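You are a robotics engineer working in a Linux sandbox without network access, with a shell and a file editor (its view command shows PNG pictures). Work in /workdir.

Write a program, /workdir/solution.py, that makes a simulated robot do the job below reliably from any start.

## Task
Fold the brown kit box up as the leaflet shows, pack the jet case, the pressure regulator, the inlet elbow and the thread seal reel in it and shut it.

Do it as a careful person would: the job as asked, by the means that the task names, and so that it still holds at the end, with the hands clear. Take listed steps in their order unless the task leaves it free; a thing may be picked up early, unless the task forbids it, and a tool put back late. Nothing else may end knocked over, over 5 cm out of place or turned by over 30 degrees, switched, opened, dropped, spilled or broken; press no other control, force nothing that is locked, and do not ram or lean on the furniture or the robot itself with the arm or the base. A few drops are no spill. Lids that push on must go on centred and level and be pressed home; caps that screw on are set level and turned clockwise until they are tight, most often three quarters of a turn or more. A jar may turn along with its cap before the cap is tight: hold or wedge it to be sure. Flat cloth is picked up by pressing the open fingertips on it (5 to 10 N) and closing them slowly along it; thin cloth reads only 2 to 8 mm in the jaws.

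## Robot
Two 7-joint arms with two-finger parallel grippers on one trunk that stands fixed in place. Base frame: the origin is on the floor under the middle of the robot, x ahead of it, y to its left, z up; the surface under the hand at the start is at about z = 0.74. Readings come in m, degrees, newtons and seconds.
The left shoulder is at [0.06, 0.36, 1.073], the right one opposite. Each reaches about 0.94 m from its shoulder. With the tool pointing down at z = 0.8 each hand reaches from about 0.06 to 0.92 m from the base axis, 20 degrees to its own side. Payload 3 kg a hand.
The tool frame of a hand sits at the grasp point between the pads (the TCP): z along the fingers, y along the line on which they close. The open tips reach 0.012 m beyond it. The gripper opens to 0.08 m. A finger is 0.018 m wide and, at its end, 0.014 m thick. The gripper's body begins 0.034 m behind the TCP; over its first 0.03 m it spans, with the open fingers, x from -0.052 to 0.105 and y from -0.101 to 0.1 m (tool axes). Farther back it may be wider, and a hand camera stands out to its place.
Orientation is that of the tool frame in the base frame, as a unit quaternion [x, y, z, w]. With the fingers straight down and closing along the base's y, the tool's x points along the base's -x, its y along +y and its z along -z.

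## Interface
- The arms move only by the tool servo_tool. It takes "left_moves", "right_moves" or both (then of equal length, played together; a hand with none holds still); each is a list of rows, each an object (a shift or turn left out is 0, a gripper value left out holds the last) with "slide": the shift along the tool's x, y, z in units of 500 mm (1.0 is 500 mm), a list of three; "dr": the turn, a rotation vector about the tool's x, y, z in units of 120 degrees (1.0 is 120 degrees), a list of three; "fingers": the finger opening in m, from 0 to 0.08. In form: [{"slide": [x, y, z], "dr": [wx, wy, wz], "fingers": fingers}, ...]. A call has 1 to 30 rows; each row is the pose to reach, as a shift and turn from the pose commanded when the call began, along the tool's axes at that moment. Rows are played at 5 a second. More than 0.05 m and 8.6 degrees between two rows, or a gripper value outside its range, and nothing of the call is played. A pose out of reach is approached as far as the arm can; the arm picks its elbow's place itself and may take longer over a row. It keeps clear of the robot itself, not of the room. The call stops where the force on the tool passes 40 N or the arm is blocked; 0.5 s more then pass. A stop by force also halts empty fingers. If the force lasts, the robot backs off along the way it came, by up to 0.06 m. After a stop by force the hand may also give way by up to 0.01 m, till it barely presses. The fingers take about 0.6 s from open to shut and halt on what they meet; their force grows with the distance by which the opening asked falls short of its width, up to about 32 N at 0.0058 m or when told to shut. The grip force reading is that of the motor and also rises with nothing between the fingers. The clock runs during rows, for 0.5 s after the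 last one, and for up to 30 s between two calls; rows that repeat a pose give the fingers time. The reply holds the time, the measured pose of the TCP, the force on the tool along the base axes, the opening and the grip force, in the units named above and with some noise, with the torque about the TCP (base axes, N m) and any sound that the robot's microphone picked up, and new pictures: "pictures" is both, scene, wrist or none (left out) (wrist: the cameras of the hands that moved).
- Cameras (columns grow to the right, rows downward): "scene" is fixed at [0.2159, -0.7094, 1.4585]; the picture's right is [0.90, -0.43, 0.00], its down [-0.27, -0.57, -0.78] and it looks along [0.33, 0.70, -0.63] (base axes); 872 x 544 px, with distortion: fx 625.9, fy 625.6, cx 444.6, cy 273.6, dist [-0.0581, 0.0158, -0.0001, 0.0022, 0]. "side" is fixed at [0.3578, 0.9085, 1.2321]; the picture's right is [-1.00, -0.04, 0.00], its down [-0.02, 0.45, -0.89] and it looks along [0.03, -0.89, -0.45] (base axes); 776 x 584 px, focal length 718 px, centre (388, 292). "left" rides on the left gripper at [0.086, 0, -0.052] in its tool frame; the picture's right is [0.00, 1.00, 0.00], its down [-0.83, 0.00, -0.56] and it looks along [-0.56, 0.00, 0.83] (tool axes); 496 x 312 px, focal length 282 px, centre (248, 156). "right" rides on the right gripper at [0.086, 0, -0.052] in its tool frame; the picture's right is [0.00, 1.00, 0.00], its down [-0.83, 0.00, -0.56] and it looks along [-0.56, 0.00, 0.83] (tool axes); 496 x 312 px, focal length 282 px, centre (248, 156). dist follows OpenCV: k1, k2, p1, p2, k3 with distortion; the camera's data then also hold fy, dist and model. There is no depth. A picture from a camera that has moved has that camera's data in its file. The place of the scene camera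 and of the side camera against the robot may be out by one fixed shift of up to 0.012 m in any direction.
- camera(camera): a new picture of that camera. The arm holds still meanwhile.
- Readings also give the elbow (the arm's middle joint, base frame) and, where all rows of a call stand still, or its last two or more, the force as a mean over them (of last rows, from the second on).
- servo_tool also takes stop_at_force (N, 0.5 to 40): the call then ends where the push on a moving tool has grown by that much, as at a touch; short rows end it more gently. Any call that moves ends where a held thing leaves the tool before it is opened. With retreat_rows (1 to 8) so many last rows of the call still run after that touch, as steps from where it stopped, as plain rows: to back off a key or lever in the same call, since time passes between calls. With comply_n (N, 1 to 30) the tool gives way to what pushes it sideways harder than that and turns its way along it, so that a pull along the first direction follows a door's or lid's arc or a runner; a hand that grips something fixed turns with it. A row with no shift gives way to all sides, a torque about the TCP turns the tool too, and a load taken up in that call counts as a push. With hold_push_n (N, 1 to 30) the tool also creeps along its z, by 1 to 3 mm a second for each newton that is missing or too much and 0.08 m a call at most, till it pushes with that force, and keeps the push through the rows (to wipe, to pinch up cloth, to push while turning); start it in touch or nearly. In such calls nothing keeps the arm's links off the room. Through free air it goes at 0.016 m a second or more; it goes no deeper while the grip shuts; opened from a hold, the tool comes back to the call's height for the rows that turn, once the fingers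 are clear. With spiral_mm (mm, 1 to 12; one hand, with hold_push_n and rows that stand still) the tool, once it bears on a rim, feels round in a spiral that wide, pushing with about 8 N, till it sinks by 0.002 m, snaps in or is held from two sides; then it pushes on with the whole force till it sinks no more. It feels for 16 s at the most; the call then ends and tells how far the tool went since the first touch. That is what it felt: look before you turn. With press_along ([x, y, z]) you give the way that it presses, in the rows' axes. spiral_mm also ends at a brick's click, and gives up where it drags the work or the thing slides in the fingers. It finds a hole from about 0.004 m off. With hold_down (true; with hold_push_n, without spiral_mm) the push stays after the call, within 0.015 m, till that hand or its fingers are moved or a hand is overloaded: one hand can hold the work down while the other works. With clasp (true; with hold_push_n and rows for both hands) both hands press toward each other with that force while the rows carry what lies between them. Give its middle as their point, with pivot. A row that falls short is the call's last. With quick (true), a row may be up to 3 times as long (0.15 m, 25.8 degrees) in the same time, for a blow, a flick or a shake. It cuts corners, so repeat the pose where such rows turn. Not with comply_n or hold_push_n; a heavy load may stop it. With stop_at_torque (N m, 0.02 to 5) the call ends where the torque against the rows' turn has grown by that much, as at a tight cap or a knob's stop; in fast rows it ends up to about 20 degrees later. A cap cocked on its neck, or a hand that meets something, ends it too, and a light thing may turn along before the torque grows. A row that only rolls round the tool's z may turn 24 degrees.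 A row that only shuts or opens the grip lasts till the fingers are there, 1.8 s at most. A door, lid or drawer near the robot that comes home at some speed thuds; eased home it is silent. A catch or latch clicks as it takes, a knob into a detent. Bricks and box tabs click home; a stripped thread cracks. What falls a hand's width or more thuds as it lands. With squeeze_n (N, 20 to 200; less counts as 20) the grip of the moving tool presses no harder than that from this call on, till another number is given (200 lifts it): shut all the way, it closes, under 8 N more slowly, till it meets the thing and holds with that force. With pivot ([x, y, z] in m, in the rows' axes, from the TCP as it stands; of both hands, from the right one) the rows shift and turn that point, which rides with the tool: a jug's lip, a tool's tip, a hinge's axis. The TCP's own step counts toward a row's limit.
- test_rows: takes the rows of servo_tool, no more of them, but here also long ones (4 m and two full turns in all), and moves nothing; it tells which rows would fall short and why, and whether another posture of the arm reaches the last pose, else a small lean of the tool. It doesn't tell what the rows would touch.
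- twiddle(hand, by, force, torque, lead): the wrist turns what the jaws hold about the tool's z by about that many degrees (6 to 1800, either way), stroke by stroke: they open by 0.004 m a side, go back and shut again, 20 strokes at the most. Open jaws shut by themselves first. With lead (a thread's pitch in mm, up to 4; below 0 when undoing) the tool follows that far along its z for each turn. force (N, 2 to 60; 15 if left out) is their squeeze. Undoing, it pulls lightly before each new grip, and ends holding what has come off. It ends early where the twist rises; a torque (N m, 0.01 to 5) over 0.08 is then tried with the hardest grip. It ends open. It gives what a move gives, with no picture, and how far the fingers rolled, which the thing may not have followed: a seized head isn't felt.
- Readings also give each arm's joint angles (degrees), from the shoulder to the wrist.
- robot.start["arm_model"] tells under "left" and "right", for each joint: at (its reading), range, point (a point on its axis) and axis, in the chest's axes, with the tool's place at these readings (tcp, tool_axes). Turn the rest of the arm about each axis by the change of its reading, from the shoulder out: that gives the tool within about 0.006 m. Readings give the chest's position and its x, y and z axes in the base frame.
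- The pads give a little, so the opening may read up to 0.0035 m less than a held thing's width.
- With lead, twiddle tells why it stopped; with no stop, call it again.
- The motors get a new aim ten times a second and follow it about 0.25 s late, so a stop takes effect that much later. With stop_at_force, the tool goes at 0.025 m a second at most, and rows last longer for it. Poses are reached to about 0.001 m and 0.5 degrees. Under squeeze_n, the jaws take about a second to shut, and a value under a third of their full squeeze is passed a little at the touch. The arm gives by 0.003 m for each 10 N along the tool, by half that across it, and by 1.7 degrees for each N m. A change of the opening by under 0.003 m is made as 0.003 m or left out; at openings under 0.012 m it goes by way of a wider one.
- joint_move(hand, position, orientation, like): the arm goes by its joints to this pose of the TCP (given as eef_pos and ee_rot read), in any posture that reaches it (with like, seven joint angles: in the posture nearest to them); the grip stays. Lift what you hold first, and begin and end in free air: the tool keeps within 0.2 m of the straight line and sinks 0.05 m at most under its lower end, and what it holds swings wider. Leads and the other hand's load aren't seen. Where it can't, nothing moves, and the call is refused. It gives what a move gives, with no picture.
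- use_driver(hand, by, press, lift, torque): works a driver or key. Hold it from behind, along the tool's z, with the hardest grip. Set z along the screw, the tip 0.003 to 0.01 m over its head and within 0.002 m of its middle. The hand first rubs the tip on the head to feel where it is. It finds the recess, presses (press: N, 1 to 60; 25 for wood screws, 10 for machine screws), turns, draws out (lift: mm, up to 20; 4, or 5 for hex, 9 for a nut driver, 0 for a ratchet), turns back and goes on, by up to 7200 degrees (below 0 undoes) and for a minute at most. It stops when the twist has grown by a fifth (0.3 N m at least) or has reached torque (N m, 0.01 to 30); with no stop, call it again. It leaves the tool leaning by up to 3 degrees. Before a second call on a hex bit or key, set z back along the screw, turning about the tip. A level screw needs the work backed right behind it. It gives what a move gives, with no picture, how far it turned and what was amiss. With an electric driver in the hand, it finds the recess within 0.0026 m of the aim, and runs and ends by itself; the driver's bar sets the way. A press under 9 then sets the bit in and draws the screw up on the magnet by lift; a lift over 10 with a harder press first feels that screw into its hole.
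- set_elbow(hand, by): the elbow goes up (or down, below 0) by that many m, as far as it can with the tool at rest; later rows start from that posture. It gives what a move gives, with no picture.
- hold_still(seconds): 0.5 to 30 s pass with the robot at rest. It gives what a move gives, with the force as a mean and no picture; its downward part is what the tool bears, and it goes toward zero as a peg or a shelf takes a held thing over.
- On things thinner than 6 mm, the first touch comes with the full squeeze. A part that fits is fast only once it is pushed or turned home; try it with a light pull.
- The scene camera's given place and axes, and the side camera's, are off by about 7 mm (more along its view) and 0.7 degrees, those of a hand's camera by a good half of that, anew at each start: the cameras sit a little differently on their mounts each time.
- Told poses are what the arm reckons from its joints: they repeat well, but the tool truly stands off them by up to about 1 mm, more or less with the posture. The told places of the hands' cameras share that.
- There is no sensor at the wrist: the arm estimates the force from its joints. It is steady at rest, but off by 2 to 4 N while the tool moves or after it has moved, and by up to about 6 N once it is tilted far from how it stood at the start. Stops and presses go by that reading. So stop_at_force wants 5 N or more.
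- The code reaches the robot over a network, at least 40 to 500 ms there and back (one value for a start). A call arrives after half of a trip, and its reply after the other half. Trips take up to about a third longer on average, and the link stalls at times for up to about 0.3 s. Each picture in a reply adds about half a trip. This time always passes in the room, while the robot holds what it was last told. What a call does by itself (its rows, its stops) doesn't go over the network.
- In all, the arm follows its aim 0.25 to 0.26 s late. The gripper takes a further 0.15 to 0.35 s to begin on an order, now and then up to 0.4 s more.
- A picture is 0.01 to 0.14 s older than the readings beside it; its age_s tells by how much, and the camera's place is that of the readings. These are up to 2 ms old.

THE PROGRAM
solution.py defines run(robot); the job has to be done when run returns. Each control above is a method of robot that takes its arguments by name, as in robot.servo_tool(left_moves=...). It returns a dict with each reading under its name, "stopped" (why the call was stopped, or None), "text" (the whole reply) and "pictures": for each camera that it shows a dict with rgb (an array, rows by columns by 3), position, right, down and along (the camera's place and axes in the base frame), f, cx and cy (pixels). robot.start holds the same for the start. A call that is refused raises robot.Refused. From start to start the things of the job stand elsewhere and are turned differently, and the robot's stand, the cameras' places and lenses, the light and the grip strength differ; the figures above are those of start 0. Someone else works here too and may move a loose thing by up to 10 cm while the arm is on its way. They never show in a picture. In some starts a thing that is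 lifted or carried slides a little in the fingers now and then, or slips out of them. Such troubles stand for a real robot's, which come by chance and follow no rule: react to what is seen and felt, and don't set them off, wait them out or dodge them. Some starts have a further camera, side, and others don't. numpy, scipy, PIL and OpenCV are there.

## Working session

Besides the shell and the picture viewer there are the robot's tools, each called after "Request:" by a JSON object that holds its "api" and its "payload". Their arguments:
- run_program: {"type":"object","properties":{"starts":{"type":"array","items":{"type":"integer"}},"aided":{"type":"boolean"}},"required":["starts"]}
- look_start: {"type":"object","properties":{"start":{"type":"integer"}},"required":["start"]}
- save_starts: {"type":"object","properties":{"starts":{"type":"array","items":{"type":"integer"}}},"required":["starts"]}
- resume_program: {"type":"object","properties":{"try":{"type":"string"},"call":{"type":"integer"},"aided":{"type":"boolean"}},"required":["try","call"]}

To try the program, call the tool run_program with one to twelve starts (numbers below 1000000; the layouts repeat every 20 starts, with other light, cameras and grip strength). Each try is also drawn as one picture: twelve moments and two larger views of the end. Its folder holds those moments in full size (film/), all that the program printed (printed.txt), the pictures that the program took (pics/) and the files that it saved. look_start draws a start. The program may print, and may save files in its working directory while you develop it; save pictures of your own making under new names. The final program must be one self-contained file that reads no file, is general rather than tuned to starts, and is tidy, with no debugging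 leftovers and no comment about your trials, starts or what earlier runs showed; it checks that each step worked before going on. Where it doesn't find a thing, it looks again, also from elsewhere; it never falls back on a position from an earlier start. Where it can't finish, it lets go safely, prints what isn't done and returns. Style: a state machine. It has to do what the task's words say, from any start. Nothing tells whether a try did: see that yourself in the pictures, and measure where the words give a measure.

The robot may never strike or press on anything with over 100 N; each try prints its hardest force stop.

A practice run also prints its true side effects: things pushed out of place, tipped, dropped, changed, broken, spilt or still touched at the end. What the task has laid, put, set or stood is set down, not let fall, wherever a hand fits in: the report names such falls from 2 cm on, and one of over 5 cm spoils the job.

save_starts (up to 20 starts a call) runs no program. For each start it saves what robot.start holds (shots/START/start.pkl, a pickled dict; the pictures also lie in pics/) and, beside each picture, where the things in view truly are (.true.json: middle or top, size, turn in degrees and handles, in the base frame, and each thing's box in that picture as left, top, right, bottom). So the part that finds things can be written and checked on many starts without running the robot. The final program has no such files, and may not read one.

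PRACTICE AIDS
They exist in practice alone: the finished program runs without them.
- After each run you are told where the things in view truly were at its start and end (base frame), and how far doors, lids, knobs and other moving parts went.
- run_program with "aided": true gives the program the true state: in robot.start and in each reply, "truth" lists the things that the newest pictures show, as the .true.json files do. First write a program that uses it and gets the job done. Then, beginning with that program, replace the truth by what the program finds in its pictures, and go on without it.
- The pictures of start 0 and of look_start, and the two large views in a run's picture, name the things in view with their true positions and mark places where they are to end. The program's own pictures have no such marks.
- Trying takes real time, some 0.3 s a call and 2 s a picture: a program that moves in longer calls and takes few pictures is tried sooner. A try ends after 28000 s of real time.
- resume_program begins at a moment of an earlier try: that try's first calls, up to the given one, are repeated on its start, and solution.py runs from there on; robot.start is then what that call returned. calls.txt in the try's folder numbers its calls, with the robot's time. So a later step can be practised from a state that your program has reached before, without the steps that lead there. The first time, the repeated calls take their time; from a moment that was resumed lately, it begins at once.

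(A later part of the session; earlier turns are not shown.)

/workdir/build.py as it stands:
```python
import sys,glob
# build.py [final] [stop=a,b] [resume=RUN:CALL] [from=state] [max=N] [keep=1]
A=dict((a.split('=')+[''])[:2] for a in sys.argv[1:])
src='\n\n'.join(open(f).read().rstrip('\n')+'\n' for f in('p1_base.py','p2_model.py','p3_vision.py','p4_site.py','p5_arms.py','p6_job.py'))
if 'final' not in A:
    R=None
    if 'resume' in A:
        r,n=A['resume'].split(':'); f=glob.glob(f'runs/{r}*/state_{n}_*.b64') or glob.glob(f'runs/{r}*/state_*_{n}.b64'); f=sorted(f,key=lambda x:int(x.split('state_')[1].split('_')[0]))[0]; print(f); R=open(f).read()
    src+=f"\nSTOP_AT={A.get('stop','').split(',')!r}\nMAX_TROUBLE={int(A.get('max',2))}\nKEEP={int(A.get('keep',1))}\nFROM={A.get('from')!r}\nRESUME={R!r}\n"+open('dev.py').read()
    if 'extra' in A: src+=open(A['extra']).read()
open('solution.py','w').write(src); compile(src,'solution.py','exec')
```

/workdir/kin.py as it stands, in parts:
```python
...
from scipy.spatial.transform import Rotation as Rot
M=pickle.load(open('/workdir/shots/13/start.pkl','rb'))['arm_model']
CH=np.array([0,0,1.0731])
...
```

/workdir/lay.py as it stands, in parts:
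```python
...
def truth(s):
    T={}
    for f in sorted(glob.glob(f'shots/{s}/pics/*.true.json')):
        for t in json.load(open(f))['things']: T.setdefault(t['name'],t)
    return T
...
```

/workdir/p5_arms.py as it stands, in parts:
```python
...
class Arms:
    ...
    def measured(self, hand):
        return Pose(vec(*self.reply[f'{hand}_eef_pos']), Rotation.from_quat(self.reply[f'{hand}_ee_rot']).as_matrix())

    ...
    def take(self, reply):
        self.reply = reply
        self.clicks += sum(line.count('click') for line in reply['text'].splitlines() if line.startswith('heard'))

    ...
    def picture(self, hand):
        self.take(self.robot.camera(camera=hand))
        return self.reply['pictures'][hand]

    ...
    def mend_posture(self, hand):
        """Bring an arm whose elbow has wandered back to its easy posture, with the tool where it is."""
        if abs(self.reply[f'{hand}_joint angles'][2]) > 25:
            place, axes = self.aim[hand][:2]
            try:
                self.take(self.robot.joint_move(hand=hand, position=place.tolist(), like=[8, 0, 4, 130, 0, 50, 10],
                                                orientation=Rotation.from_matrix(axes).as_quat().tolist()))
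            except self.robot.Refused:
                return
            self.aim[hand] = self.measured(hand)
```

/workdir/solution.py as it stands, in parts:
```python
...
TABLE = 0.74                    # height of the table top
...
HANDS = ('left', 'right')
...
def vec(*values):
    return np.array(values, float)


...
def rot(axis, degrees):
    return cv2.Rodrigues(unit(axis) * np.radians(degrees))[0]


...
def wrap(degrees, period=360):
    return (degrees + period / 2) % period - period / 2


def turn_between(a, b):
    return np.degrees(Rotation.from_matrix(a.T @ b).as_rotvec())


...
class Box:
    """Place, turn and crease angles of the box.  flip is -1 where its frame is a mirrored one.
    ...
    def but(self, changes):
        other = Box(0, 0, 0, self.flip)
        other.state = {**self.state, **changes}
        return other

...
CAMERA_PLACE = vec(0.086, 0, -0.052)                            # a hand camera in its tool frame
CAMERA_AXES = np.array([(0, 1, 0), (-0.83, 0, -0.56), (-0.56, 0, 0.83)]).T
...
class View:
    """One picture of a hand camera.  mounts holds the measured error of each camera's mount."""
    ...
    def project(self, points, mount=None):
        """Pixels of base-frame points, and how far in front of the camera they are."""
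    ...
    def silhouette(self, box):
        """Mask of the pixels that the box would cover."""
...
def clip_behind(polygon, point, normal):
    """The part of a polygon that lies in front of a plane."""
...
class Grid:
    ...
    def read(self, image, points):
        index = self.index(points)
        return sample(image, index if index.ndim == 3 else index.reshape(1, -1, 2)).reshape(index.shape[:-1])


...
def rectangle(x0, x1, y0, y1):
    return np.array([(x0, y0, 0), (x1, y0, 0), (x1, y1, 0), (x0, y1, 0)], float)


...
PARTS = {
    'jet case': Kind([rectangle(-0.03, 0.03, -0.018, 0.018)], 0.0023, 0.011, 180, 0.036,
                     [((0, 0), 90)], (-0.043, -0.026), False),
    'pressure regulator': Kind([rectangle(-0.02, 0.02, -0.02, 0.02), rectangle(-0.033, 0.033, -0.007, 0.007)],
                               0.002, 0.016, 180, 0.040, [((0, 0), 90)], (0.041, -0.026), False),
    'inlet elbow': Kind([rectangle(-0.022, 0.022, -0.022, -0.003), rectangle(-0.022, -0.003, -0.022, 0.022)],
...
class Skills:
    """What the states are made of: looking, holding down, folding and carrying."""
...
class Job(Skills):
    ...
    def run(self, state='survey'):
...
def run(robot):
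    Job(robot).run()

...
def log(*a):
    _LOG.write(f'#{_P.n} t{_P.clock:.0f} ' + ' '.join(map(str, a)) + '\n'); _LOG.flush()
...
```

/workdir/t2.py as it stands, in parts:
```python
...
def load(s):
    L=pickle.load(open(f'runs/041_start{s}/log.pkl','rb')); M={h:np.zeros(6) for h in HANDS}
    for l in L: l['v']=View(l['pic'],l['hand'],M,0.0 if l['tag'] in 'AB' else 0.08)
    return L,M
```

Request:
{"api": "run_program", "payload": {"starts": [13,19,0,11], "aided": true}}

```text
start 13: the program ran to its end; ended at 2 s after 2 calls; force stops 0; side effects: none; picture: runs/043_start13/film.png
truly, at the start (base frame, m): brown kit box middle [0.565, -0.047, 0.741], turned 10.0 degrees; jet case middle [0.357, -0.238, 0.75], turned 70.0 degrees; brown kit box inside top [0.565, -0.045, 0.742], turned 10.0 degrees; pressure regulator middle [0.691, -0.398, 0.751], turned 170.0 degrees; inlet elbow middle [0.355, 0.31, 0.75], turned 160.0 degrees; thread seal reel middle [0.546, 0.339, 0.749], turned 58.0 degrees; brown kit box left front ear middle [0.463, -0.171, 0.741], turned to -0.0 degrees (shut 90.0, open 0.0); brown kit box right lid wing middle [0.639, 0.175, 0.741], turned to 0.0 degrees (shut 90.0, open 0.0); brown kit box lid flap middle [0.513, 0.246, 0.741], turned to 0.0 degrees (shut 90.0, open 0.0); brown kit box wall top middle [0.588, -0.176, 0.741], turned to -0.0 degrees (shut 90.0, open 0.0); brown kit box front wall middle [0.583, -0.149, 0.741], turned to -0.0 degrees (shut 90.0, open 0.0); brown kit box inner wall middle [0.593, -0.204, 0.741], turned to -0.0 degrees (shut 90.0, open 0.0); brown kit box left side middle [0.445, -0.068, 0.741], turned to 0.0 degrees (shut 90.0, open 0.0); brown kit box lid middle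 [0.53, 0.153, 0.741], turned to 0.0 degrees (shut 90.0, open 0.0); brown kit box right back ear middle [0.666, 0.076, 0.741], turned to 0.0 degrees (shut 90.0, open 0.0); brown kit box back wall middle [0.547, 0.055, 0.741], turned to -0.0 degrees (shut 90.0, open 0.0)
truly, at the end (base frame, m): brown kit box middle [0.565, -0.047, 0.741], turned 10.0 degrees; jet case middle [0.357, -0.238, 0.75], turned 70.0 degrees; brown kit box inside top [0.565, -0.045, 0.742], turned 10.0 degrees; pressure regulator middle [0.691, -0.398, 0.751], turned 170.0 degrees; inlet elbow middle [0.355, 0.31, 0.75], turned 160.0 degrees; thread seal reel middle [0.546, 0.339, 0.749], turned 58.0 degrees; brown kit box lid flap middle [0.513, 0.246, 0.741], turned to 0.0 degrees (shut 90.0, open 0.0); brown kit box inner wall middle [0.593, -0.204, 0.741], turned to -0.0 degrees (shut 90.0, open 0.0); brown kit box left front ear middle [0.463, -0.171, 0.741], turned to -0.0 degrees (shut 90.0, open 0.0)
truly, parts that move: brown kit box left front ear turns from 90 (shut) to 0 (open) degrees: -0 at the start, -0 to -0 on the way, -0 at the end; brown kit box right lid wing turns from 90 (shut) to 0 (open) degrees: 0 at the start, 0 to 0 on the way, 0 at the end; brown kit box lid flap turns from 90 (shut) to 0 (open) degrees: 0 at the start, 0 to 0 on the way, 0 at the end; brown kit box wall top turns from 90 (shut) to 0 (open) degrees: -0 at the start, -0 to -0 on the way, -0 at the end; brown kit box front wall turns from 90 (shut) to 0 (open) degrees: -0 at the start, -0 to -0 on the way, -0 at the end; brown kit box inner wall turns from 90 (shut) to 0 (open) degrees: -0 at the start, -0 to -0 on the way, -0 at the end; brown kit box left side turns from 90 (shut) to 0 (open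) degrees: 0 at the start, 0 to 0 on the way, 0 at the end; brown kit box lid turns from 90 (shut) to 0 (open) degrees: 0 at the start, 0 to 0 on the way, 0 at the end
self)
                ~^^^^^^
  File "solution.py", line 995, in survey
    views = self.overview(spread)
  File "solution.py", line 748, in overview
    views += [self.look(hand) for hand in HANDS]
              ~~~~~~~~~^^^^^^
  File "solution.py", line 742, in look
    return View(self.arms.picture(hand), hand, self.mounts, self.arms.width(hand))
                                                            ~~~~~~~~~~~~~~~^^^^^^
  File "solution.py", line 589, in width
    return self.reply[f'{hand}_gripper_width']
           ~~~~~~~~~~^^^^^^^^^^^^^^^^^^^^^^^^^
KeyError: 'left_gripper_width'

start 19: the program ran to its end; ended at 3 s after 2 calls; force stops 0; side effects: none; picture: runs/043_start19/film.png
truly, at the start (base frame, m): brown kit box middle [0.506, -0.206, 0.741], turned 36.0 degrees; jet case middle [0.638, -0.438, 0.75], turned 139.0 degrees; brown kit box inside top [0.505, -0.204, 0.742], turned 36.0 degrees; pressure regulator middle [0.777, -0.405, 0.751], turned 4.0 degrees; inlet elbow middle [0.428, 0.152, 0.75], turned 69.0 degrees; thread seal reel middle [0.457, 0.273, 0.749], turned -101.0 degrees; brown kit box left front ear middle [0.468, -0.361, 0.741], turned to -0.0 degrees (shut 90.0, open 0.0); brown kit box wall top middle [0.583, -0.313, 0.741], turned to -0.0 degrees (shut 90.0, open 0.0); brown kit box inner wall middle [0.599, -0.335, 0.741], turned to -0.0 degrees (shut 90.0, open 0.0); brown kit box front wall middle [0.566, -0.29, 0.741], turned to -0.0 degrees (shut 90.0, open 0.0); brown kit box right lid wing middle [0.477, 0.027,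 0.741], turned to 0.0 degrees (shut 90.0, open 0.0); brown kit box left side middle [0.407, -0.276, 0.741], turned to 0.0 degrees (shut 90.0, open 0.0); brown kit box right back ear middle [0.545, -0.051, 0.741], turned to 0.0 degrees (shut 90.0, open 0.0); brown kit box lid middle [0.388, -0.041, 0.741], turned to 0.0 degrees (shut 90.0, open 0.0); brown kit box lid flap middle [0.333, 0.036, 0.741], turned to 0.0 degrees (shut 90.0, open 0.0); brown kit box back wall middle [0.446, -0.121, 0.741], turned to -0.0 degrees (shut 90.0, open 0.0)
truly, at the end (base frame, m): brown kit box middle [0.506, -0.206, 0.741], turned 36.0 degrees; jet case middle [0.638, -0.438, 0.75], turned 139.0 degrees; brown kit box inside top [0.505, -0.204, 0.742], turned 36.0 degrees; pressure regulator middle [0.777, -0.405, 0.751], turned 4.0 degrees; inlet elbow middle [0.428, 0.152, 0.75], turned 69.0 degrees; thread seal reel middle [0.457, 0.273, 0.749], turned -101.0 degrees; brown kit box front wall middle [0.566, -0.29, 0.741], turned to -0.0 degrees (shut 90.0, open 0.0); brown kit box left front ear middle [0.468, -0.361, 0.741], turned to -0.0 degrees (shut 90.0, open 0.0); brown kit box wall top middle [0.583, -0.313, 0.741], turned to -0.0 degrees (shut 90.0, open 0.0); brown kit box left side middle [0.407, -0.276, 0.741], turned to 0.0 degrees (shut 90.0, open 0.0); brown kit box inner wall middle [0.599, -0.335, 0.741], turned to -0.0 degrees (shut 90.0, open 0.0)
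truly, parts that move: brown kit box left front ear turns from 90 (shut) to 0 (open) degrees: -0 at the start, -0 to -0 on the way, -0 at the end; brown kit box wall top turns from 90 (shut) to 0 (open) degrees: -0 at the start, -0 to -0 on the way, -0 at the end; brown kit box inner wall turns from 90 (shut) to 0 (open) degrees: -0 at the start, -0 to -0 on the way, -0 at the end; brown kit box front wall turns from 90 (shut) to 0 (open) degrees: -0 at the start, -0 to -0 on the way, -0 at the end; brown kit box right lid wing turns from 90 (shut) to 0 (open) degrees: 0 at the start, 0 to 0 on the way, 0 at the end; brown kit box left side turns from 90 (shut) to 0 (open) degrees: 0 at the start, 0 to 0 on the way, 0 at the end; brown kit box right back ear turns from 90 (shut) to 0 (open) degrees: 0 at the start, 0 to 0 on the way, 0 at the end; brown kit box lid turns from 90 (shut) to 0 (open) degrees: 0 at the start, 0 to 0 on the way, 0 at the end
self)
                ~^^^^^^
  File "solution.py", line 995, in survey
    views = self.overview(spread)
  File "solution.py", line 748, in overview
    views += [self.look(hand) for hand in HANDS]
              ~~~~~~~~~^^^^^^
  File "solution.py", line 742, in look
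    return View(self.arms.picture(hand), hand, self.mounts, self.arms.width(hand))
                                                            ~~~~~~~~~~~~~~~^^^^^^
  File "solution.py", line 589, in width
    return self.reply[f'{hand}_gripper_width']
           ~~~~~~~~~~^^^^^^^^^^^^^^^^^^^^^^^^^
KeyError: 'left_gripper_width'

start 0: the program ran to its end; ended at 3 s after 2 calls; force stops 0; side effects: none; picture: runs/043_start0/film.png
truly, at the start (base frame, m): brown kit box middle [0.538, 0.105, 0.741], turned 156.0 degrees; jet case middle [0.443, -0.28, 0.75], turned -94.0 degrees; brown kit box inside top [0.537, 0.104, 0.742], turned 156.0 degrees; pressure regulator middle [0.643, -0.352, 0.751], turned -113.0 degrees; inlet elbow middle [0.555, 0.383, 0.75], turned 9.0 degrees; thread seal reel middle [0.405, 0.411, 0.749], turned 77.0 degrees; brown kit box right front ear middle [0.469, 0.25, 0.741], turned to -0.0 degrees (shut 90.0, open 0.0); brown kit box wall top middle [0.591, 0.225, 0.741], turned to -0.0 degrees (shut 90.0, open 0.0); brown kit box front wall middle [0.579, 0.2, 0.741], turned to -0.0 degrees (shut 90.0, open 0.0); brown kit box inner wall middle [0.602, 0.251, 0.741], turned to -0.0 degrees (shut 90.0, open 0.0); brown kit box right side middle [0.426, 0.154, 0.741], turned to 0.0 degrees (shut 90.0, open 0.0); brown kit box left lid wing middle [0.557, -0.128, 0.741], turned to 0.0 degrees (shut 90.0, open 0.0); brown kit box left back ear middle [0.607, -0.038, 0.741], turned to 0.0 degrees (shut 90.0, open 0.0); leaflet middle [0.815, -0.048, 0.873], turned -97.0 degrees; brown kit box left front ear middle [0.691, 0.152, 0.741], turned to -0.0 degrees (shut 90.0, open 0.0); brown kit box right back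 ear middle [0.385, 0.06, 0.741], turned to 0.0 degrees (shut 90.0, open 0.0)
truly, at the end (base frame, m): brown kit box middle [0.538, 0.105, 0.741], turned 156.0 degrees; jet case middle [0.443, -0.28, 0.75], turned -94.0 degrees; brown kit box inside top [0.537, 0.104, 0.742], turned 156.0 degrees; pressure regulator middle [0.643, -0.352, 0.751], turned -113.0 degrees; inlet elbow middle [0.555, 0.383, 0.75], turned 9.0 degrees; thread seal reel middle [0.405, 0.411, 0.749], turned 77.0 degrees; brown kit box right front ear middle [0.469, 0.25, 0.741], turned to -0.0 degrees (shut 90.0, open 0.0); brown kit box inner wall middle [0.602, 0.251, 0.741], turned to -0.0 degrees (shut 90.0, open 0.0); brown kit box wall top middle [0.591, 0.225, 0.741], turned to -0.0 degrees (shut 90.0, open 0.0); brown kit box front wall middle [0.579, 0.2, 0.741], turned to -0.0 degrees (shut 90.0, open 0.0)
truly, parts that move: brown kit box right front ear turns from 90 (shut) to 0 (open) degrees: -0 at the start, -0 to -0 on the way, -0 at the end; brown kit box wall top turns from 90 (shut) to 0 (open) degrees: -0 at the start, -0 to -0 on the way, -0 at the end; brown kit box front wall turns from 90 (shut) to 0 (open) degrees: -0 at the start, -0 to -0 on the way, -0 at the end; brown kit box inner wall turns from 90 (shut) to 0 (open) degrees: -0 at the start, -0 to -0 on the way, -0 at the end; brown kit box right side turns from 90 (shut) to 0 (open) degrees: 0 at the start, 0 to 0 on the way, 0 at the end; brown kit box left lid wing turns from 90 (shut) to 0 (open) degrees: 0 at the start, 0 to 0 on the way, 0 at the end; brown kit box left back ear turns from 90 (shut) to 0 (open) degrees: 0 at the start, 0 to 0 on the way, 0 at the end; brown kit box left front ear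 turns from 90 (shut) to 0 (open) degrees: -0 at the start, -0 to -0 on the way, -0 at the end
self)
                ~^^^^^^
  File "solution.py", line 995, in survey
    views = self.overview(spread)
  File "solution.py", line 748, in overview
    views += [self.look(hand) for hand in HANDS]
              ~~~~~~~~~^^^^^^
  File "solution.py", line 742, in look
    return View(self.arms.picture(hand), hand, self.mounts, self.arms.width(hand))
                                                            ~~~~~~~~~~~~~~~^^^^^^
  File "solution.py", line 589, in width
    return self.reply[f'{hand}_gripper_width']
           ~~~~~~~~~~^^^^^^^^^^^^^^^^^^^^^^^^^
KeyError: 'left_gripper_width'

start 11: the program ran to its end; ended at 4 s after 2 calls; force stops 0; side effects: none; picture: runs/043_start11/film.png
truly, at the start (base frame, m): brown kit box middle [0.464, -0.205, 0.741], turned 12.0 degrees; jet case middle [0.557, -0.441, 0.75], turned -37.0 degrees; brown kit box inside top [0.464, -0.204, 0.742], turned 12.0 degrees; pressure regulator middle [0.636, -0.524, 0.751], turned -25.0 degrees; inlet elbow middle [0.367, 0.133, 0.75], turned 15.0 degrees; thread seal reel middle [0.689, -0.032, 0.749], turned -25.0 degrees; brown kit box right back ear middle [0.561, -0.079, 0.741], turned to 0.0 degrees (shut 90.0, open 0.0); brown kit box right lid wing middle [0.53, 0.019, 0.741], turned to 0.0 degrees (shut 90.0, open 0.0); brown kit box right side middle [0.583, -0.18, 0.741], turned to 0.0 degrees (shut 90.0, open 0.0); brown kit box back wall middle [0.443, -0.104, 0.741], turned to -0.0 degrees (shut 90.0, open 0.0); brown kit box left front ear middle [0.368, -0.333, 0.741], turned to -0.0 degrees (shut 90.0, open 0.0); brown kit box lid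 middle [0.422, -0.007, 0.741], turned to 0.0 degrees (shut 90.0, open 0.0); brown kit box wall top middle [0.492, -0.334, 0.741], turned to -0.0 degrees (shut 90.0, open 0.0); brown kit box front wall middle [0.486, -0.307, 0.741], turned to -0.0 degrees (shut 90.0, open 0.0); brown kit box inner wall middle [0.498, -0.361, 0.741], turned to -0.0 degrees (shut 90.0, open 0.0); brown kit box left side middle [0.345, -0.231, 0.741], turned to 0.0 degrees (shut 90.0, open 0.0)
truly, at the end (base frame, m): brown kit box middle [0.464, -0.205, 0.741], turned 12.0 degrees; jet case middle [0.557, -0.441, 0.75], turned -37.0 degrees; brown kit box inside top [0.464, -0.204, 0.742], turned 12.0 degrees; pressure regulator middle [0.636, -0.524, 0.751], turned -25.0 degrees; inlet elbow middle [0.367, 0.133, 0.75], turned 15.0 degrees; thread seal reel middle [0.689, -0.032, 0.749], turned -25.0 degrees; brown kit box front wall middle [0.486, -0.307, 0.741], turned to -0.0 degrees (shut 90.0, open 0.0); brown kit box wall top middle [0.492, -0.334, 0.741], turned to -0.0 degrees (shut 90.0, open 0.0); brown kit box inner wall middle [0.498, -0.361, 0.741], turned to -0.0 degrees (shut 90.0, open 0.0); brown kit box right front ear middle [0.605, -0.282, 0.741], turned to -0.0 degrees (shut 90.0, open 0.0); brown kit box left front ear middle [0.368, -0.333, 0.741], turned to -0.0 degrees (shut 90.0, open 0.0)
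truly, parts that move: brown kit box right back ear turns from 90 (shut) to 0 (open) degrees: 0 at the start, 0 to 0 on the way, 0 at the end; brown kit box right lid wing turns from 90 (shut) to 0 (open) degrees: 0 at the start, 0 to 0 on the way, 0 at the end; brown kit box right side turns from 90 (shut) to 0 (open) degrees: 0 at the start, 0 to 0 on the way, 0 at the end; brown kit box back wall turns from 90 (shut) to 0 (open) degrees: -0 at the start, -0 to -0 on the way, -0 at the end; brown kit box left front ear turns from 90 (shut) to 0 (open) degrees: -0 at the start, -0 to -0 on the way, -0 at the end; brown kit box lid turns from 90 (shut) to 0 (open) degrees: 0 at the start, 0 to 0 on the way, 0 at the end; brown kit box wall top turns from 90 (shut) to 0 (open) degrees: -0 at the start, -0 to -0 on the way, -0 at the end; brown kit box front wall turns from 90 (shut) to 0 (open) degrees: -0 at the start, -0 to -0 on the way, -0 at the end
self)
                ~^^^^^^
  File "solution.py", line 995, in survey
    views = self.overview(spread)
  File "solution.py", line 748, in overview
    views += [self.look(hand) for hand in HANDS]
              ~~~~~~~~~^^^^^^
  File "solution.py", line 742, in look
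    return View(self.arms.picture(hand), hand, self.mounts, self.arms.width(hand))
                                                            ~~~~~~~~~~~~~~~^^^^^^
  File "solution.py", line 589, in width
    return self.reply[f'{hand}_gripper_width']
           ~~~~~~~~~~^^^^^^^^^^^^^^^^^^^^^^^^^
KeyError: 'left_gripper_width'
```

```bash
cd /workdir && python3 - <<'E'
s=open('p5_arms.py').read()
s=s.replace("""        self.take(self.robot.camera(camera=hand))
        return self.reply['pictures'][hand]""","""        return self.robot.camera(camera=hand)['pictures'][hand]""")
open('p5_arms.py','w').write(s)
E
cat > mock.py <<'E'
# kinematic mock: catches python errors and row-limit violations only
import sys,os,pickle
os.chdir('/workdir'); from lay import truth
src=open('solution.py').read(); os.makedirs('tmp/mock',exist_ok=True); S=int(sys.argv[1]) if len(sys.argv)>1 else 13
T=truth(S); st=pickle.load(open(f'shots/{S}/start.pkl','rb')); os.chdir('tmp/mock'); exec(compile(src,'solution.py','exec'))
B=T['brown kit box']; fl=1 if abs(B['yaw'])<90 else -1; B0=Box(*B['centre'][:2],B['yaw'] if fl>0 else wrap(B['yaw']-180),fl)
P={n:[vec(*T[n]['centre'][:2]),T[n]['yaw']] for n in PARTS}; COL={'jet case':(200,90,60),'pressure regulator':(170,50,60),'inlet elbow':(170,165,110),'thread seal reel':(200,170,50)}
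class R:
    class Refused(Exception): pass
    def __init__(s):
        s.start=st; s.p={h:(vec(*st[h+'_eef_pos']),Rotation.from_quat(st[h+'_ee_rot']).as_matrix()) for h in HANDS}; s.w={h:0.08 for h in HANDS}; s.t=0; s.held={}; s.pics=0
    def rep(s):
        r={'clock':s.t,'stopped':None,'text':'heard: click, click' if min(s.w.values())<0.003 and s.p[J().front if J().box else 'left'][1][2,2]>-0.99 else '','pictures':{}}
        for h in HANDS: r.update({h+'_eef_pos':s.p[h][0],h+'_ee_rot':Rotation.from_matrix(s.p[h][1]).as_quat(),h+'_gripper_width':s.w[h],h+'_force':[0,0,20],h+'_joint angles':[0]*7})
        return r
    def hold_still(s,seconds): s.t+=seconds; return s.rep()
    def servo_tool(s,**k):
        for h in HANDS:
            rows=k.get(h+'_moves')
            if not rows: continue
            assert len(rows)<=30; p0,R0=s.p[h]
            for r in rows:
                p=p0+R0@vec(*r['slide'])*0.5; A=R0@Rotation.from_rotvec(np.radians(vec(*r['dr'])*120)).as_matrix()
                assert np.linalg.norm(p-s.p[h][0])<=0.05 and np.linalg.norm(turn_between(A,s.p[h][1]))<=8.6,(r,)
                if h in s.held: P[s.held[h]][0]=p[:2]; P[s.held[h]][1]+=(np.degrees(Rotation.from_matrix(A@s.p[h][1].T).as_rotvec()))[2]
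                s.p[h]=(p,A)
                if 'fingers' in r:
                    assert 0<=r['fingers']<=0.08; s.w[h]=max(r['fingers'],0.002); s.held.pop(h,0)
                    for n in P:
                        if r['fingers']==0 and np.linalg.norm(P[n][0]-p[:2])<0.02 and p[2]<0.77: s.w[h]=PARTS[n].width; s.held[h]=n
            N=len(rows)
        s.t+=N*0.2+0.8; return s.rep()
    def camera(s,camera):
        s.pics+=1; p,A=s.p[camera]; C=A@CAMERA_AXES; C=C/np.linalg.norm(C,axis=0)
        pic=dict(position=p+A@CAMERA_PLACE,right=C[:,0],down=C[:,1],along=C[:,2],f=282,cx=248,cy=156,rgb=np.zeros((312,496,3),np.uint8))
        v=View(pic,camera,{camera:np.zeros(6)},0.08); im=pic['rgb']; im[:]=(90,90,95)
        def poly(Q,c):
            Q=clip_behind(Q,v.told_place+0.02*C[:,2],C[:,2])
            if len(Q)>2: cv2.fillPoly(im,[np.int32(v.project(Q)[0]*16)],c,shift=4)
        poly(rectangle(0.28,1.0,-0.75,0.55)+Z*TABLE,(40,110,80)); poly(rectangle(0.76,0.95,-0.2,0.2)+Z*TABLE,(200,200,200))
        im[v.silhouette(J().box if J().box and J().site else B0)>0]=(150,115,80)
        for n,(c,a) in P.items():
            for o in PARTS[n].outline: poly(o@rot(Z,a).T+vec(*c,TABLE+0.011),COL[n])
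        return {'pictures':{camera:pic},'text':''}
J=lambda: _J
_re=Skills.raise_edge
def re_(self,hand,name,*a,**k):
    ck=self.check
    def c(*a,**k): self.box=self.box.but({name:34.}); ck(*a,**k)
    self.check=c; _re(self,hand,name,*a,**k); del self.check
Skills.raise_edge=re_
KEEP=0; r=R(); run(r); print('time',r.t,'pics',r.pics)
os.system("grep -v '^      #' log.txt | grep -E 'STATE|TROUBLE|Error|REFUSED' | cut -c1-200 | tr '\n' ';'")
E
python3 build.py && time python3 mock.py 13
```

```text
#0 t0 STATE survey;#6 t4 STATE calibrate;#18 t16 STATE clear;#29 t33 STATE clear;#40 t48 STATE clear;#51 t66 STATE clear;#51 t66 STATE near_side;#71 t108 STATE shift;#80 t124 STATE shift;#83 t127 STATE far_side;#103 t167 STATE ears;#142 t250 STATE ears;#146 t257 STATE front_wall;#179 t317 STATE back_wall;#208 t382 STATE wings;#241 t457 STATE flap;#256 t489 STATE pack;#270 t513 STATE pack;#284 t536 STATE pack;#299 t563 STATE pack;#313 t588 STATE pack;#313 t588 STATE shut;#328 t623 STATE verify;The box is folded, packed and shut.
time 628.1999999999994 pics 69
real	0m9.563s
user	0m9.451s
sys	0m0.187s
```

```bash
cd /workdir && python3 mock.py 0 | tail -2 | cut -c1-100; python3 build.py stop=ears
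```

```text
#0 t0 STATE survey;#6 t4 STATE calibrate;#18 t16 STATE clear;#30 t36 STATE clear;#41 t54 STATE clear
time 617.3999999999995 pics 68
```

Request:
{"api": "run_program", "payload": {"starts": [13,19,0,11], "aided": true}}

```text
start 13: the program ran to its end; ended at 179 s after 109 calls; force stops 0; side effects: kit box back is still touched; picture: runs/044_start13/film.png
truly, at the start (base frame, m): brown kit box middle [0.565, -0.047, 0.741], turned 10.0 degrees; jet case middle [0.357, -0.238, 0.75], turned 70.0 degrees; brown kit box inside top [0.565, -0.045, 0.742], turned 10.0 degrees; pressure regulator middle [0.691, -0.398, 0.751], turned 170.0 degrees; inlet elbow middle [0.355, 0.31, 0.75], turned 160.0 degrees; thread seal reel middle [0.546, 0.339, 0.749], turned 58.0 degrees; brown kit box left front ear middle [0.463, -0.171, 0.741], turned to -0.0 degrees (shut 90.0, open 0.0); brown kit box right lid wing middle [0.639, 0.175, 0.741], turned to 0.0 degrees (shut 90.0, open 0.0); brown kit box lid flap middle [0.513, 0.246, 0.741], turned to 0.0 degrees (shut 90.0, open 0.0); brown kit box wall top middle [0.588, -0.176, 0.741], turned to -0.0 degrees (shut 90.0, open 0.0); brown kit box front wall middle [0.583, -0.149, 0.741], turned to -0.0 degrees (shut 90.0, open 0.0); brown kit box inner wall middle [0.593, -0.204, 0.741], turned to -0.0 degrees (shut 90.0, open 0.0); brown kit box left side middle [0.445, -0.068, 0.741], turned to 0.0 degrees (shut 90.0, open 0.0); brown kit box lid middle [0.53, 0.153, 0.741], turned to 0.0 degrees (shut 90.0, open 0.0); brown kit box right back ear middle [0.666, 0.076, 0.741], turned to 0.0 degrees (shut 90.0, open 0.0); brown kit box back wall middle [0.547, 0.055, 0.741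], turned to -0.0 degrees (shut 90.0, open 0.0)
truly, at the end (base frame, m): brown kit box middle [0.534, -0.052, 0.741], turned -1.0 degrees; jet case middle [0.362, -0.39, 0.75], turned 0.0 degrees; brown kit box inside top [0.534, -0.05, 0.742], turned -1.0 degrees; pressure regulator middle [0.691, -0.398, 0.751], turned 170.0 degrees; inlet elbow middle [0.357, 0.39, 0.75], turned -180.0 degrees; thread seal reel middle [0.548, 0.39, 0.749], turned 87.0 degrees; brown kit box back wall middle [0.535, 0.052, 0.741], turned to -0.1 degrees (shut 90.0, open 0.0); brown kit box lid middle [0.536, 0.151, 0.742], turned to 0.7 degrees (shut 90.0, open 0.0); brown kit box left back ear middle [0.428, 0.051, 0.765], turned to -17.6 degrees (shut 90.0, open 0.0); brown kit box left lid wing middle [0.425, 0.155, 0.742], turned to 0.1 degrees (shut 90.0, open 0.0); brown kit box right back ear middle [0.639, 0.049, 0.766], turned to -9.6 degrees (shut 90.0, open 0.0); brown kit box right front ear middle [0.637, -0.157, 0.766], turned to -9.4 degrees (shut 90.0, open 0.0); brown kit box inner wall middle [0.532, -0.211, 0.741], turned to -0.0 degrees (shut 90.0, open 0.0); brown kit box left side middle [0.436, -0.051, 0.767], turned to 84.7 degrees (shut 90.0, open 0.0); brown kit box wall top middle [0.533, -0.183, 0.741], turned to 0.0 degrees (shut 90.0, open 0.0); brown kit box front wall middle [0.533, -0.155, 0.741], turned to -0.0 degrees (shut 90.0, open 0.0)
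truly, parts that move: brown kit box left front ear turns from 90 (shut) to 0 (open) degrees: -0 at the start, -38.8 to -0 on the way, -17.4 at the end; brown kit box right lid wing turns from 90 (shut) to 0 (open) degrees: 0 at the start, 0 to 0.1 on the way, 0.1 at the end; brown kit box lid flap turns from 90 (shut) to 0 (open) degrees: 0 at the start, 0 to 0 on the way, -0 at the end; brown kit box wall top turns from 90 (shut) to 0 (open) degrees: -0 at the start, -0 to -0 on the way, 0 at the end; brown kit box front wall turns from 90 (shut) to 0 (open) degrees: -0 at the start, -0 to 0.2 on the way, -0 at the end; brown kit box inner wall turns from 90 (shut) to 0 (open) degrees: -0 at the start, -0 to -0 on the way, -0 at the end; brown kit box left side turns from 90 (shut) to 0 (open) degrees: 0 at the start, 0 to 154.8 on the way, 84.7 at the end; brown kit box lid turns from 90 (shut) to 0 (open) degrees: 0 at the start, 0 to 0.8 on the way, 0.7 at the end
stopped by harness []

start 19: the program ran to its end; ended at 146 s after 83 calls; force stops 0; side effects: none; picture: runs/044_start19/film.png
truly, at the start (base frame, m): brown kit box middle [0.506, -0.206, 0.741], turned 36.0 degrees; jet case middle [0.638, -0.438, 0.75], turned 139.0 degrees; brown kit box inside top [0.505, -0.204, 0.742], turned 36.0 degrees; pressure regulator middle [0.777, -0.405, 0.751], turned 4.0 degrees; inlet elbow middle [0.428, 0.152, 0.75], turned 69.0 degrees; thread seal reel middle [0.457, 0.273, 0.749], turned -101.0 degrees; brown kit box left front ear middle [0.468, -0.361, 0.741], turned to -0.0 degrees (shut 90.0, open 0.0); brown kit box wall top middle [0.583, -0.313, 0.741], turned to -0.0 degrees (shut 90.0, open 0.0); brown kit box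 inner wall middle [0.599, -0.335, 0.741], turned to -0.0 degrees (shut 90.0, open 0.0); brown kit box front wall middle [0.566, -0.29, 0.741], turned to -0.0 degrees (shut 90.0, open 0.0); brown kit box right lid wing middle [0.477, 0.027, 0.741], turned to 0.0 degrees (shut 90.0, open 0.0); brown kit box left side middle [0.407, -0.276, 0.741], turned to 0.0 degrees (shut 90.0, open 0.0); brown kit box right back ear middle [0.545, -0.051, 0.741], turned to 0.0 degrees (shut 90.0, open 0.0); brown kit box lid middle [0.388, -0.041, 0.741], turned to 0.0 degrees (shut 90.0, open 0.0); brown kit box lid flap middle [0.333, 0.036, 0.741], turned to 0.0 degrees (shut 90.0, open 0.0); brown kit box back wall middle [0.446, -0.121, 0.741], turned to -0.0 degrees (shut 90.0, open 0.0)
truly, at the end (base frame, m): brown kit box middle [0.506, -0.206, 0.741], turned 36.0 degrees; jet case middle [0.638, -0.438, 0.75], turned 139.0 degrees; brown kit box inside top [0.505, -0.204, 0.742], turned 36.0 degrees; pressure regulator middle [0.777, -0.405, 0.751], turned 4.0 degrees; inlet elbow middle [0.564, 0.387, 0.75], turned 90.0 degrees; thread seal reel middle [0.454, 0.39, 0.749], turned -72.0 degrees; brown kit box back wall middle [0.446, -0.121, 0.741], turned to -0.0 degrees (shut 90.0, open 0.0); brown kit box lid middle [0.388, -0.041, 0.741], turned to 0.0 degrees (shut 90.0, open 0.0); brown kit box right back ear middle [0.545, -0.051, 0.741], turned to 0.0 degrees (shut 90.0, open 0.0); brown kit box right lid wing middle [0.477, 0.027, 0.741], turned to 0.0 degrees (shut 90.0, open 0.0); brown kit box left back ear middle [0.347, -0.192, 0.741], turned to 0.0 degrees (shut 90.0, open 0.0); brown kit box inner wall middle [0.599, -0.335, 0.741], turned to -0.0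 degrees (shut 90.0, open 0.0); brown kit box wall top middle [0.583, -0.313, 0.741], turned to -0.0 degrees (shut 90.0, open 0.0); brown kit box left lid wing middle [0.295, -0.103, 0.741], turned to 0.0 degrees (shut 90.0, open 0.0); brown kit box right side middle [0.605, -0.135, 0.741], turned to 0.0 degrees (shut 90.0, open 0.0); brown kit box front wall middle [0.566, -0.29, 0.741], turned to -0.0 degrees (shut 90.0, open 0.0)
truly, parts that move: brown kit box left front ear turns from 90 (shut) to 0 (open) degrees: -0 at the start, -0 to -0 on the way, -0 at the end; brown kit box wall top turns from 90 (shut) to 0 (open) degrees: -0 at the start, -0 to -0 on the way, -0 at the end; brown kit box inner wall turns from 90 (shut) to 0 (open) degrees: -0 at the start, -0 to -0 on the way, -0 at the end; brown kit box front wall turns from 90 (shut) to 0 (open) degrees: -0 at the start, -0 to -0 on the way, -0 at the end; brown kit box right lid wing turns from 90 (shut) to 0 (open) degrees: 0 at the start, 0 to 0 on the way, 0 at the end; brown kit box left side turns from 90 (shut) to 0 (open) degrees: 0 at the start, 0 to 0 on the way, 0 at the end; brown kit box right back ear turns from 90 (shut) to 0 (open) degrees: 0 at the start, 0 to 0 on the way, 0 at the end; brown kit box lid turns from 90 (shut) to 0 (open) degrees: 0 at the start, 0 to 0 on the way, 0 at the end
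the near side: an arm does not reach
the near side: an arm does not reach
stopped by harness ['near_side', 'near_side', 'near_side']

start 0: the program ran to its end; ended at 252 s after 131 calls; force stops 1, the hardest at 41 N; side effects: kit box back is still touched; picture: runs/044_start0/film.png
truly, at the start (base frame, m): brown kit box middle [0.538, 0.105, 0.741], turned 156.0 degrees; jet case middle [0.443, -0.28, 0.75], turned -94.0 degrees; brown kit box inside top [0.537, 0.104, 0.742], turned 156.0 degrees; pressure regulator middle [0.643, -0.352, 0.751], turned -113.0 degrees; inlet elbow middle [0.555, 0.383, 0.75], turned 9.0 degrees; thread seal reel middle [0.405, 0.411, 0.749], turned 77.0 degrees; brown kit box right front ear middle [0.469, 0.25, 0.741], turned to -0.0 degrees (shut 90.0, open 0.0); brown kit box wall top middle [0.591, 0.225, 0.741], turned to -0.0 degrees (shut 90.0, open 0.0); brown kit box front wall middle [0.579, 0.2, 0.741], turned to -0.0 degrees (shut 90.0, open 0.0); brown kit box inner wall middle [0.602, 0.251, 0.741], turned to -0.0 degrees (shut 90.0, open 0.0); brown kit box right side middle [0.426, 0.154, 0.741], turned to 0.0 degrees (shut 90.0, open 0.0); brown kit box left lid wing middle [0.557, -0.128, 0.741], turned to 0.0 degrees (shut 90.0, open 0.0); brown kit box left back ear middle [0.607, -0.038, 0.741], turned to 0.0 degrees (shut 90.0, open 0.0); leaflet middle [0.815, -0.048, 0.873], turned -97.0 degrees; brown kit box left front ear middle [0.691, 0.152, 0.741], turned to -0.0 degrees (shut 90.0, open 0.0); brown kit box right back ear middle [0.385, 0.06, 0.741], turned to 0.0 degrees (shut 90.0, open 0.0)
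truly, at the end (base frame, m): brown kit box middle [0.485, 0.052, 0.741], turned -179.0 degrees; jet case middle [0.443, -0.39, 0.75], turned 180.0 degrees; brown kit box inside top [0.485, 0.05, 0.742], turned -179.0 degrees; pressure regulator middle [0.646, -0.391, 0.751], turned -180.0 degrees; inlet elbow middle [0.555, 0.383, 0.75], turned 9.0 degrees; thread seal reel middle [0.405, 0.411, 0.749], turned 77.0 degrees; brown kit box back wall middle [0.487, -0.052, 0.741], turned to -0.1 degrees (shut 90.0, open 0.0); brown kit box lid middle [0.489, -0.151, 0.742], turned to 0.9 degrees (shut 90.0, open 0.0); brown kit box right back ear middle [0.384, -0.053, 0.766], turned to -4.8 degrees (shut 90.0, open 0.0); brown kit box right lid wing middle [0.377, -0.156, 0.742], turned to 0.1 degrees (shut 90.0, open 0.0); brown kit box left back ear middle [0.592, -0.048, 0.766], turned to -15.5 degrees (shut 90.0, open 0.0); brown kit box left front ear middle [0.588, 0.158, 0.766], turned to -15.3 degrees (shut 90.0, open 0.0); brown kit box inner wall middle [0.481, 0.211, 0.741], turned to 0.0 degrees (shut 90.0, open 0.0); brown kit box wall top middle [0.482, 0.183, 0.741], turned to 0.0 degrees (shut 90.0, open 0.0); brown kit box right side middle [0.384, 0.05, 0.766], turned to 80.9 degrees (shut 90.0, open 0.0); brown kit box front wall middle [0.482, 0.155, 0.741], turned to -0.0 degrees (shut 90.0, open 0.0)
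truly, parts that move: brown kit box right front ear turns from 90 (shut) to 0 (open) degrees: -0 at the start, -16.7 to -0 on the way, -4.6 at the end; brown kit box wall top turns from 90 (shut) to 0 (open) degrees: -0 at the start, -0 to -0 on the way, 0 at the end; brown kit box front wall turns from 90 (shut) to 0 (open) degrees: -0 at the start, -0 to 0.3 on the way, -0 at the end; brown kit box inner wall turns from 90 (shut) to 0 (open) degrees: -0 at the start, -0 to -0 on the way, 0 at the end; brown kit box right side turns from 90 (shut) to 0 (open) degrees: 0 at the start, 0 to 145.3 on the way, 80.9 at the end; brown kit box left lid wing turns from 90 (shut) to 0 (open) degrees: 0 at the start, 0 to 0.1 on the way, 0.1 at the end; brown kit box left back ear turns from 90 (shut) to 0 (open) degrees: 0 at the start, -33.2 to 0.7 on the way, -15.5 at the end; brown kit box left front ear turns from 90 (shut) to 0 (open) degrees: -0 at the start, -32.9 to 0.2 on the way, -15.3 at the end
the near side: stopped in row 14 (left hand): the force on the tool passed its limit at 41 N (the readings are from after the stop); the commanded pose is now the measured one
stopped by harness ['near_side']

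start 11: the program ran to its end; ended at 190 s after 101 calls; force stops 3, the hardest at 44 N; side effects: kit box back is still touched; kit box left side is still touched; picture: runs/044_start11/film.png
truly, at the start (base frame, m): brown kit box middle [0.464, -0.205, 0.741], turned 12.0 degrees; jet case middle [0.557, -0.441, 0.75], turned -37.0 degrees; brown kit box inside top [0.464, -0.204, 0.742], turned 12.0 degrees; pressure regulator middle [0.636, -0.524, 0.751], turned -25.0 degrees; inlet elbow middle [0.367, 0.133, 0.75], turned 15.0 degrees; thread seal reel middle [0.689, -0.032, 0.749], turned -25.0 degrees; brown kit box right back ear middle [0.561, -0.079, 0.741], turned to 0.0 degrees (shut 90.0, open 0.0); brown kit box right lid wing middle [0.53, 0.019, 0.741], turned to 0.0 degrees (shut 90.0, open 0.0); brown kit box right side middle [0.583, -0.18, 0.741], turned to 0.0 degrees (shut 90.0, open 0.0); brown kit box back wall middle [0.443, -0.104, 0.741], turned to -0.0 degrees (shut 90.0, open 0.0); brown kit box left front ear middle [0.368, -0.333, 0.741], turned to -0.0 degrees (shut 90.0, open 0.0); brown kit box lid middle [0.422, -0.007, 0.741], turned to 0.0 degrees (shut 90.0, open 0.0); brown kit box wall top middle [0.492, -0.334, 0.741], turned to -0.0 degrees (shut 90.0, open 0.0); brown kit box front wall middle [0.486, -0.307, 0.741], turned to -0.0 degrees (shut 90.0, open 0.0); brown kit box inner wall middle [0.498, -0.361, 0.741], turned to -0.0 degrees (shut 90.0, open 0.0); brown kit box left side middle [0.345, -0.231, 0.741], turned to 0.0 degrees (shut 90.0, open 0.0)
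truly, at the end (base frame, m): brown kit box middle [0.471, -0.205, 0.741], turned 13.0 degrees; jet case middle [0.557, -0.441, 0.75], turned -37.0 degrees; brown kit box inside top [0.471, -0.203, 0.742], turned 13.0 degrees; pressure regulator middle [0.636, -0.524, 0.751], turned -25.0 degrees; inlet elbow middle [0.365, 0.389, 0.75], turned 91.0 degrees; thread seal reel middle [0.734, -0.386, 0.749], turned -25.0 degrees; brown kit box back wall middle [0.448, -0.104, 0.741], turned to 0.0 degrees (shut 90.0, open 0.0); brown kit box left side middle [0.398, -0.222, 0.756], turned to 145.3 degrees (shut 90.0, open 0.0); brown kit box lid middle [0.425, -0.007, 0.741], turned to 0.1 degrees (shut 90.0, open 0.0); brown kit box left back ear middle [0.37, -0.124, 0.762], turned to -16.3 degrees (shut 90.0, open 0.0); brown kit box right back ear middle [0.566, -0.077, 0.742], turned to 0.9 degrees (shut 90.0, open 0.0); brown kit box right lid wing middle [0.533, 0.021, 0.741], turned to 0.1 degrees (shut 90.0, open 0.0); brown kit box front wall middle [0.495, -0.305, 0.741], turned to 0.0 degrees (shut 90.0, open 0.0); brown kit box left front ear middle [0.417, -0.323, 0.762], turned to -15.9 degrees (shut 90.0, open 0.0); brown kit box right side middle [0.59, -0.177, 0.741], turned to 0.1 degrees (shut 90.0, open 0.0); brown kit box left lid wing middle [0.316, -0.03, 0.741], turned to 0.1 degrees (shut 90.0, open 0.0)
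truly, parts that move: brown kit box right back ear turns from 90 (shut) to 0 (open) degrees: 0 at the start, 0 to 1 on the way, 0.9 at the end; brown kit box right lid wing turns from 90 (shut) to 0 (open) degrees: 0 at the start, 0 to 0.1 on the way, 0.1 at the end; brown kit box right side turns from 90 (shut) to 0 (open) degrees: 0 at the start, 0 to 0.1 on the way, 0.1 at the end; brown kit box back wall turns from 90 (shut) to 0 (open) degrees: -0 at the start, -0.1 to -0 on the way, 0 at the end; brown kit box left front ear turns from 90 (shut) to 0 (open) degrees: -0 at the start, -15.9 to -0 on the way, -15.9 at the end; brown kit box lid turns from 90 (shut) to 0 (open) degrees: 0 at the start, 0 to 0.8 on the way, 0.1 at the end; brown kit box wall top turns from 90 (shut) to 0 (open) degrees: -0 at the start, -0 to -0 on the way, -0 at the end; brown kit box front wall turns from 90 (shut) to 0 (open) degrees: -0 at the start, -0 to -0 on the way, 0 at the end
the near side: stopped in row 10 (right hand): the force on the tool passed its limit at 40 N (the readings are from after the stop); the commanded pose is now the measured one
the near side: stopped in row 7 (right hand): the force on the tool passed its limit at 40 N (the readings are from after the stop); the commanded pose is now the measured one
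stopped by harness ['near_side', 'near_side', 'near_side']
```

```bash
cd /workdir; grep -v '^      #' runs/044_start13/log.txt | cut -c1-210; echo; sed -n '/STATE near_side/,/STATE shift/p' runs/044_start13/log.txt | grep '^      #' | cut -c7-
```

```text
#0 t0 STATE survey
#6 t4   fit n267 sh0.001 (0.567,-0.046,10.9) err(2.2,1.0,0.9) tilt0
#6 t4   parts reel(0.544,0.340,0)err[-2.4  1.2]0 elbow(0.349,0.310,160)err[-6.2  0.1]0 case(0.363,-0.241,70)err[ 5.5 -2.9]0 regulator(0.694,-0.401,168)err[ 3.1 -2.7]-2
#6 t4 STATE calibrate
#18 t17   fit n1014 sh0.002 (0.565,-0.046,10.0) err(-0.3,1.2,0.0) tilt0
#18 t17 STATE clear
#22 t24   parts reel(0.547,0.339,0)err[0.8 0.1]0
#30 t36 STATE clear
#33 t39   parts elbow(0.356,0.309,152)err[ 0.6 -1.3]-8
#41 t50 STATE clear
#44 t55   parts case(0.358,-0.236,70)err[1.2 1.5]0
#52 t68 STATE clear
#52 t68 STATE near_side
#55 t70   fit n377 sh0.000 (0.565,-0.046,10.1) err(-0.4,1.3,0.1) tilt0
#60 t82   fit n111 sh0.002 (0.564,-0.046,10.0) err(-0.7,1.4,0.0) tilt0
#65 t95   fit n42 sh0.009 (0.565,-0.046,10.6) err(-5.1,0.0,-0.4) tilt0 Sn=51
#72 t109   fit n104 sh0.004 (0.569,-0.045,10.9) err(-0.8,1.0,-0.1) tilt0 Sn=86 EnF=-17/-17 EnB=0/-18
#72 t109 STATE shift
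#76 t116   fit n323 sh0.001 (0.568,-0.045,10.7) err(-0.7,0.8,-0.3) tilt0 Sn=85/85 EnF=-17/-17
#81 t125 STATE shift
#84 t128   fit n320 sh0.002 (0.534,-0.050,-0.2) err(-0.7,0.7,-0.2) tilt0 Sn=85/85 EnF=-17/-17
#84 t128 STATE far_side
#87 t129   fit n327 sh0.001 (0.534,-0.050,-0.2) err(-1.0,0.8,-0.2) tilt0 Sn=85/85 EnF=-17/-17
#92 t141   fit n118 sh0.004 (0.535,-0.050,-0.2) err(-0.2,0.8,-0.2) tilt0 Sn=86/85 EnF=-17 EnB=0/-18
#97 t153   fit n120 sh0.004 (0.535,-0.050,-0.3) err(-0.3,0.9,-0.3) tilt0 Sn=86/85 EnF=-17 EnB=0/-18
#102 t165   fit n95 sh0.003 (0.535,-0.051,-0.6) err(0.6,1.4,0.4) tilt0 Sf=30 Sn=85/85 EnF=-18 EnB=0/-18
#109 t179   fit n104 sh0.004 (0.534,-0.050,-0.6) err(0.0,1.9,0.4) tilt0 Sf=83 EfF=-10/-9 EfB=0/-10 Sn=85/85 EnF=-18 EnB=0/-18
#109 t179 STATE ears
#109 t179 END

#53 t70 s l [-20.  280.2 171.7] F[ 1.3 -0.4 -0.5] w80.0 q[16, 0, 1, 145, 0, 35, -33]
#53 t70 s r [ -18.6 -160.5  173. ] F[-1.1  0.8  0.8] w80.0 q[34, 12, -18, 130, 6, 39, -57]
#56 t75 s l [  9.6 164.2 118.9] F[-0.2 -0.4 -0.5] w80.0 q[16, 18, 10, 133, 62, 24, 29]
#57 t77 s l [ 20.2 123.2  44.6] F[-0.9 -0.6  1. ] w80.0 q[14, 33, 13, 122, 86, 26, 42]
#58 t80 s l [ 20.1 123.7  17.6] F[-6.4  1.1 22.4] w80.0 q[14, 37, 12, 120, 90, 26, 38]
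#59 t82 s r [ -48.8 -170.2  132.9] F[-1.3  1.6  1.6] w80.0 q[30, 12, -13, 137, 5, 31, -88]
#61 t85 s r [-111.3   24.8   25.6] F[-1.2  1.4  3. ] w80.0 q[45, 28, -5, 135, 4, 15, -63]
#62 t93 s r [-84.   24.3  70.3] F[-0.1  1.2  0.6] w80.0 q[43, 23, -5, 132, 3, 23, -63]
#63 t93 s r [-111.4   24.2   70.3] F[ 0.7  0.4 -0.1] w80.0 q[45, 21, -5, 137, 2, 20, -61]
#64 t95 s r [ -48.6 -170.8  132.9] F[-0.5  0.9 -0.3] w80.0 q[29, 12, -13, 137, 5, 31, -88]
#66 t98 s r [-101.7   24.7   37.1] F[-0.3  0.3  2. ] w80.0 q[44, 27, -5, 134, 4, 17, -64]
#67 t100 s r [-54.   24.6  55. ] F[-3.8  1.8  0.7] w80.0 q[42, 29, -5, 126, 4, 24, -66]
#68 t103 s r [-17.7  24.7  33.1] F[-15.4  -4.7  32.4] w80.0 q[39, 36, -4, 117, 6, 28, -70]
#70 t107 s r [-79.5  24.5  84.8] F[ 0.4 -0.2 -0.5] w80.0 q[44, 22, -6, 132, 3, 25, -65]
#71 t109 s r [ -48.3 -171.5  133.4] F[-0.6  0.5  1.2] w80.0 q[26, 12, -10, 136, 4, 31, -88]
```

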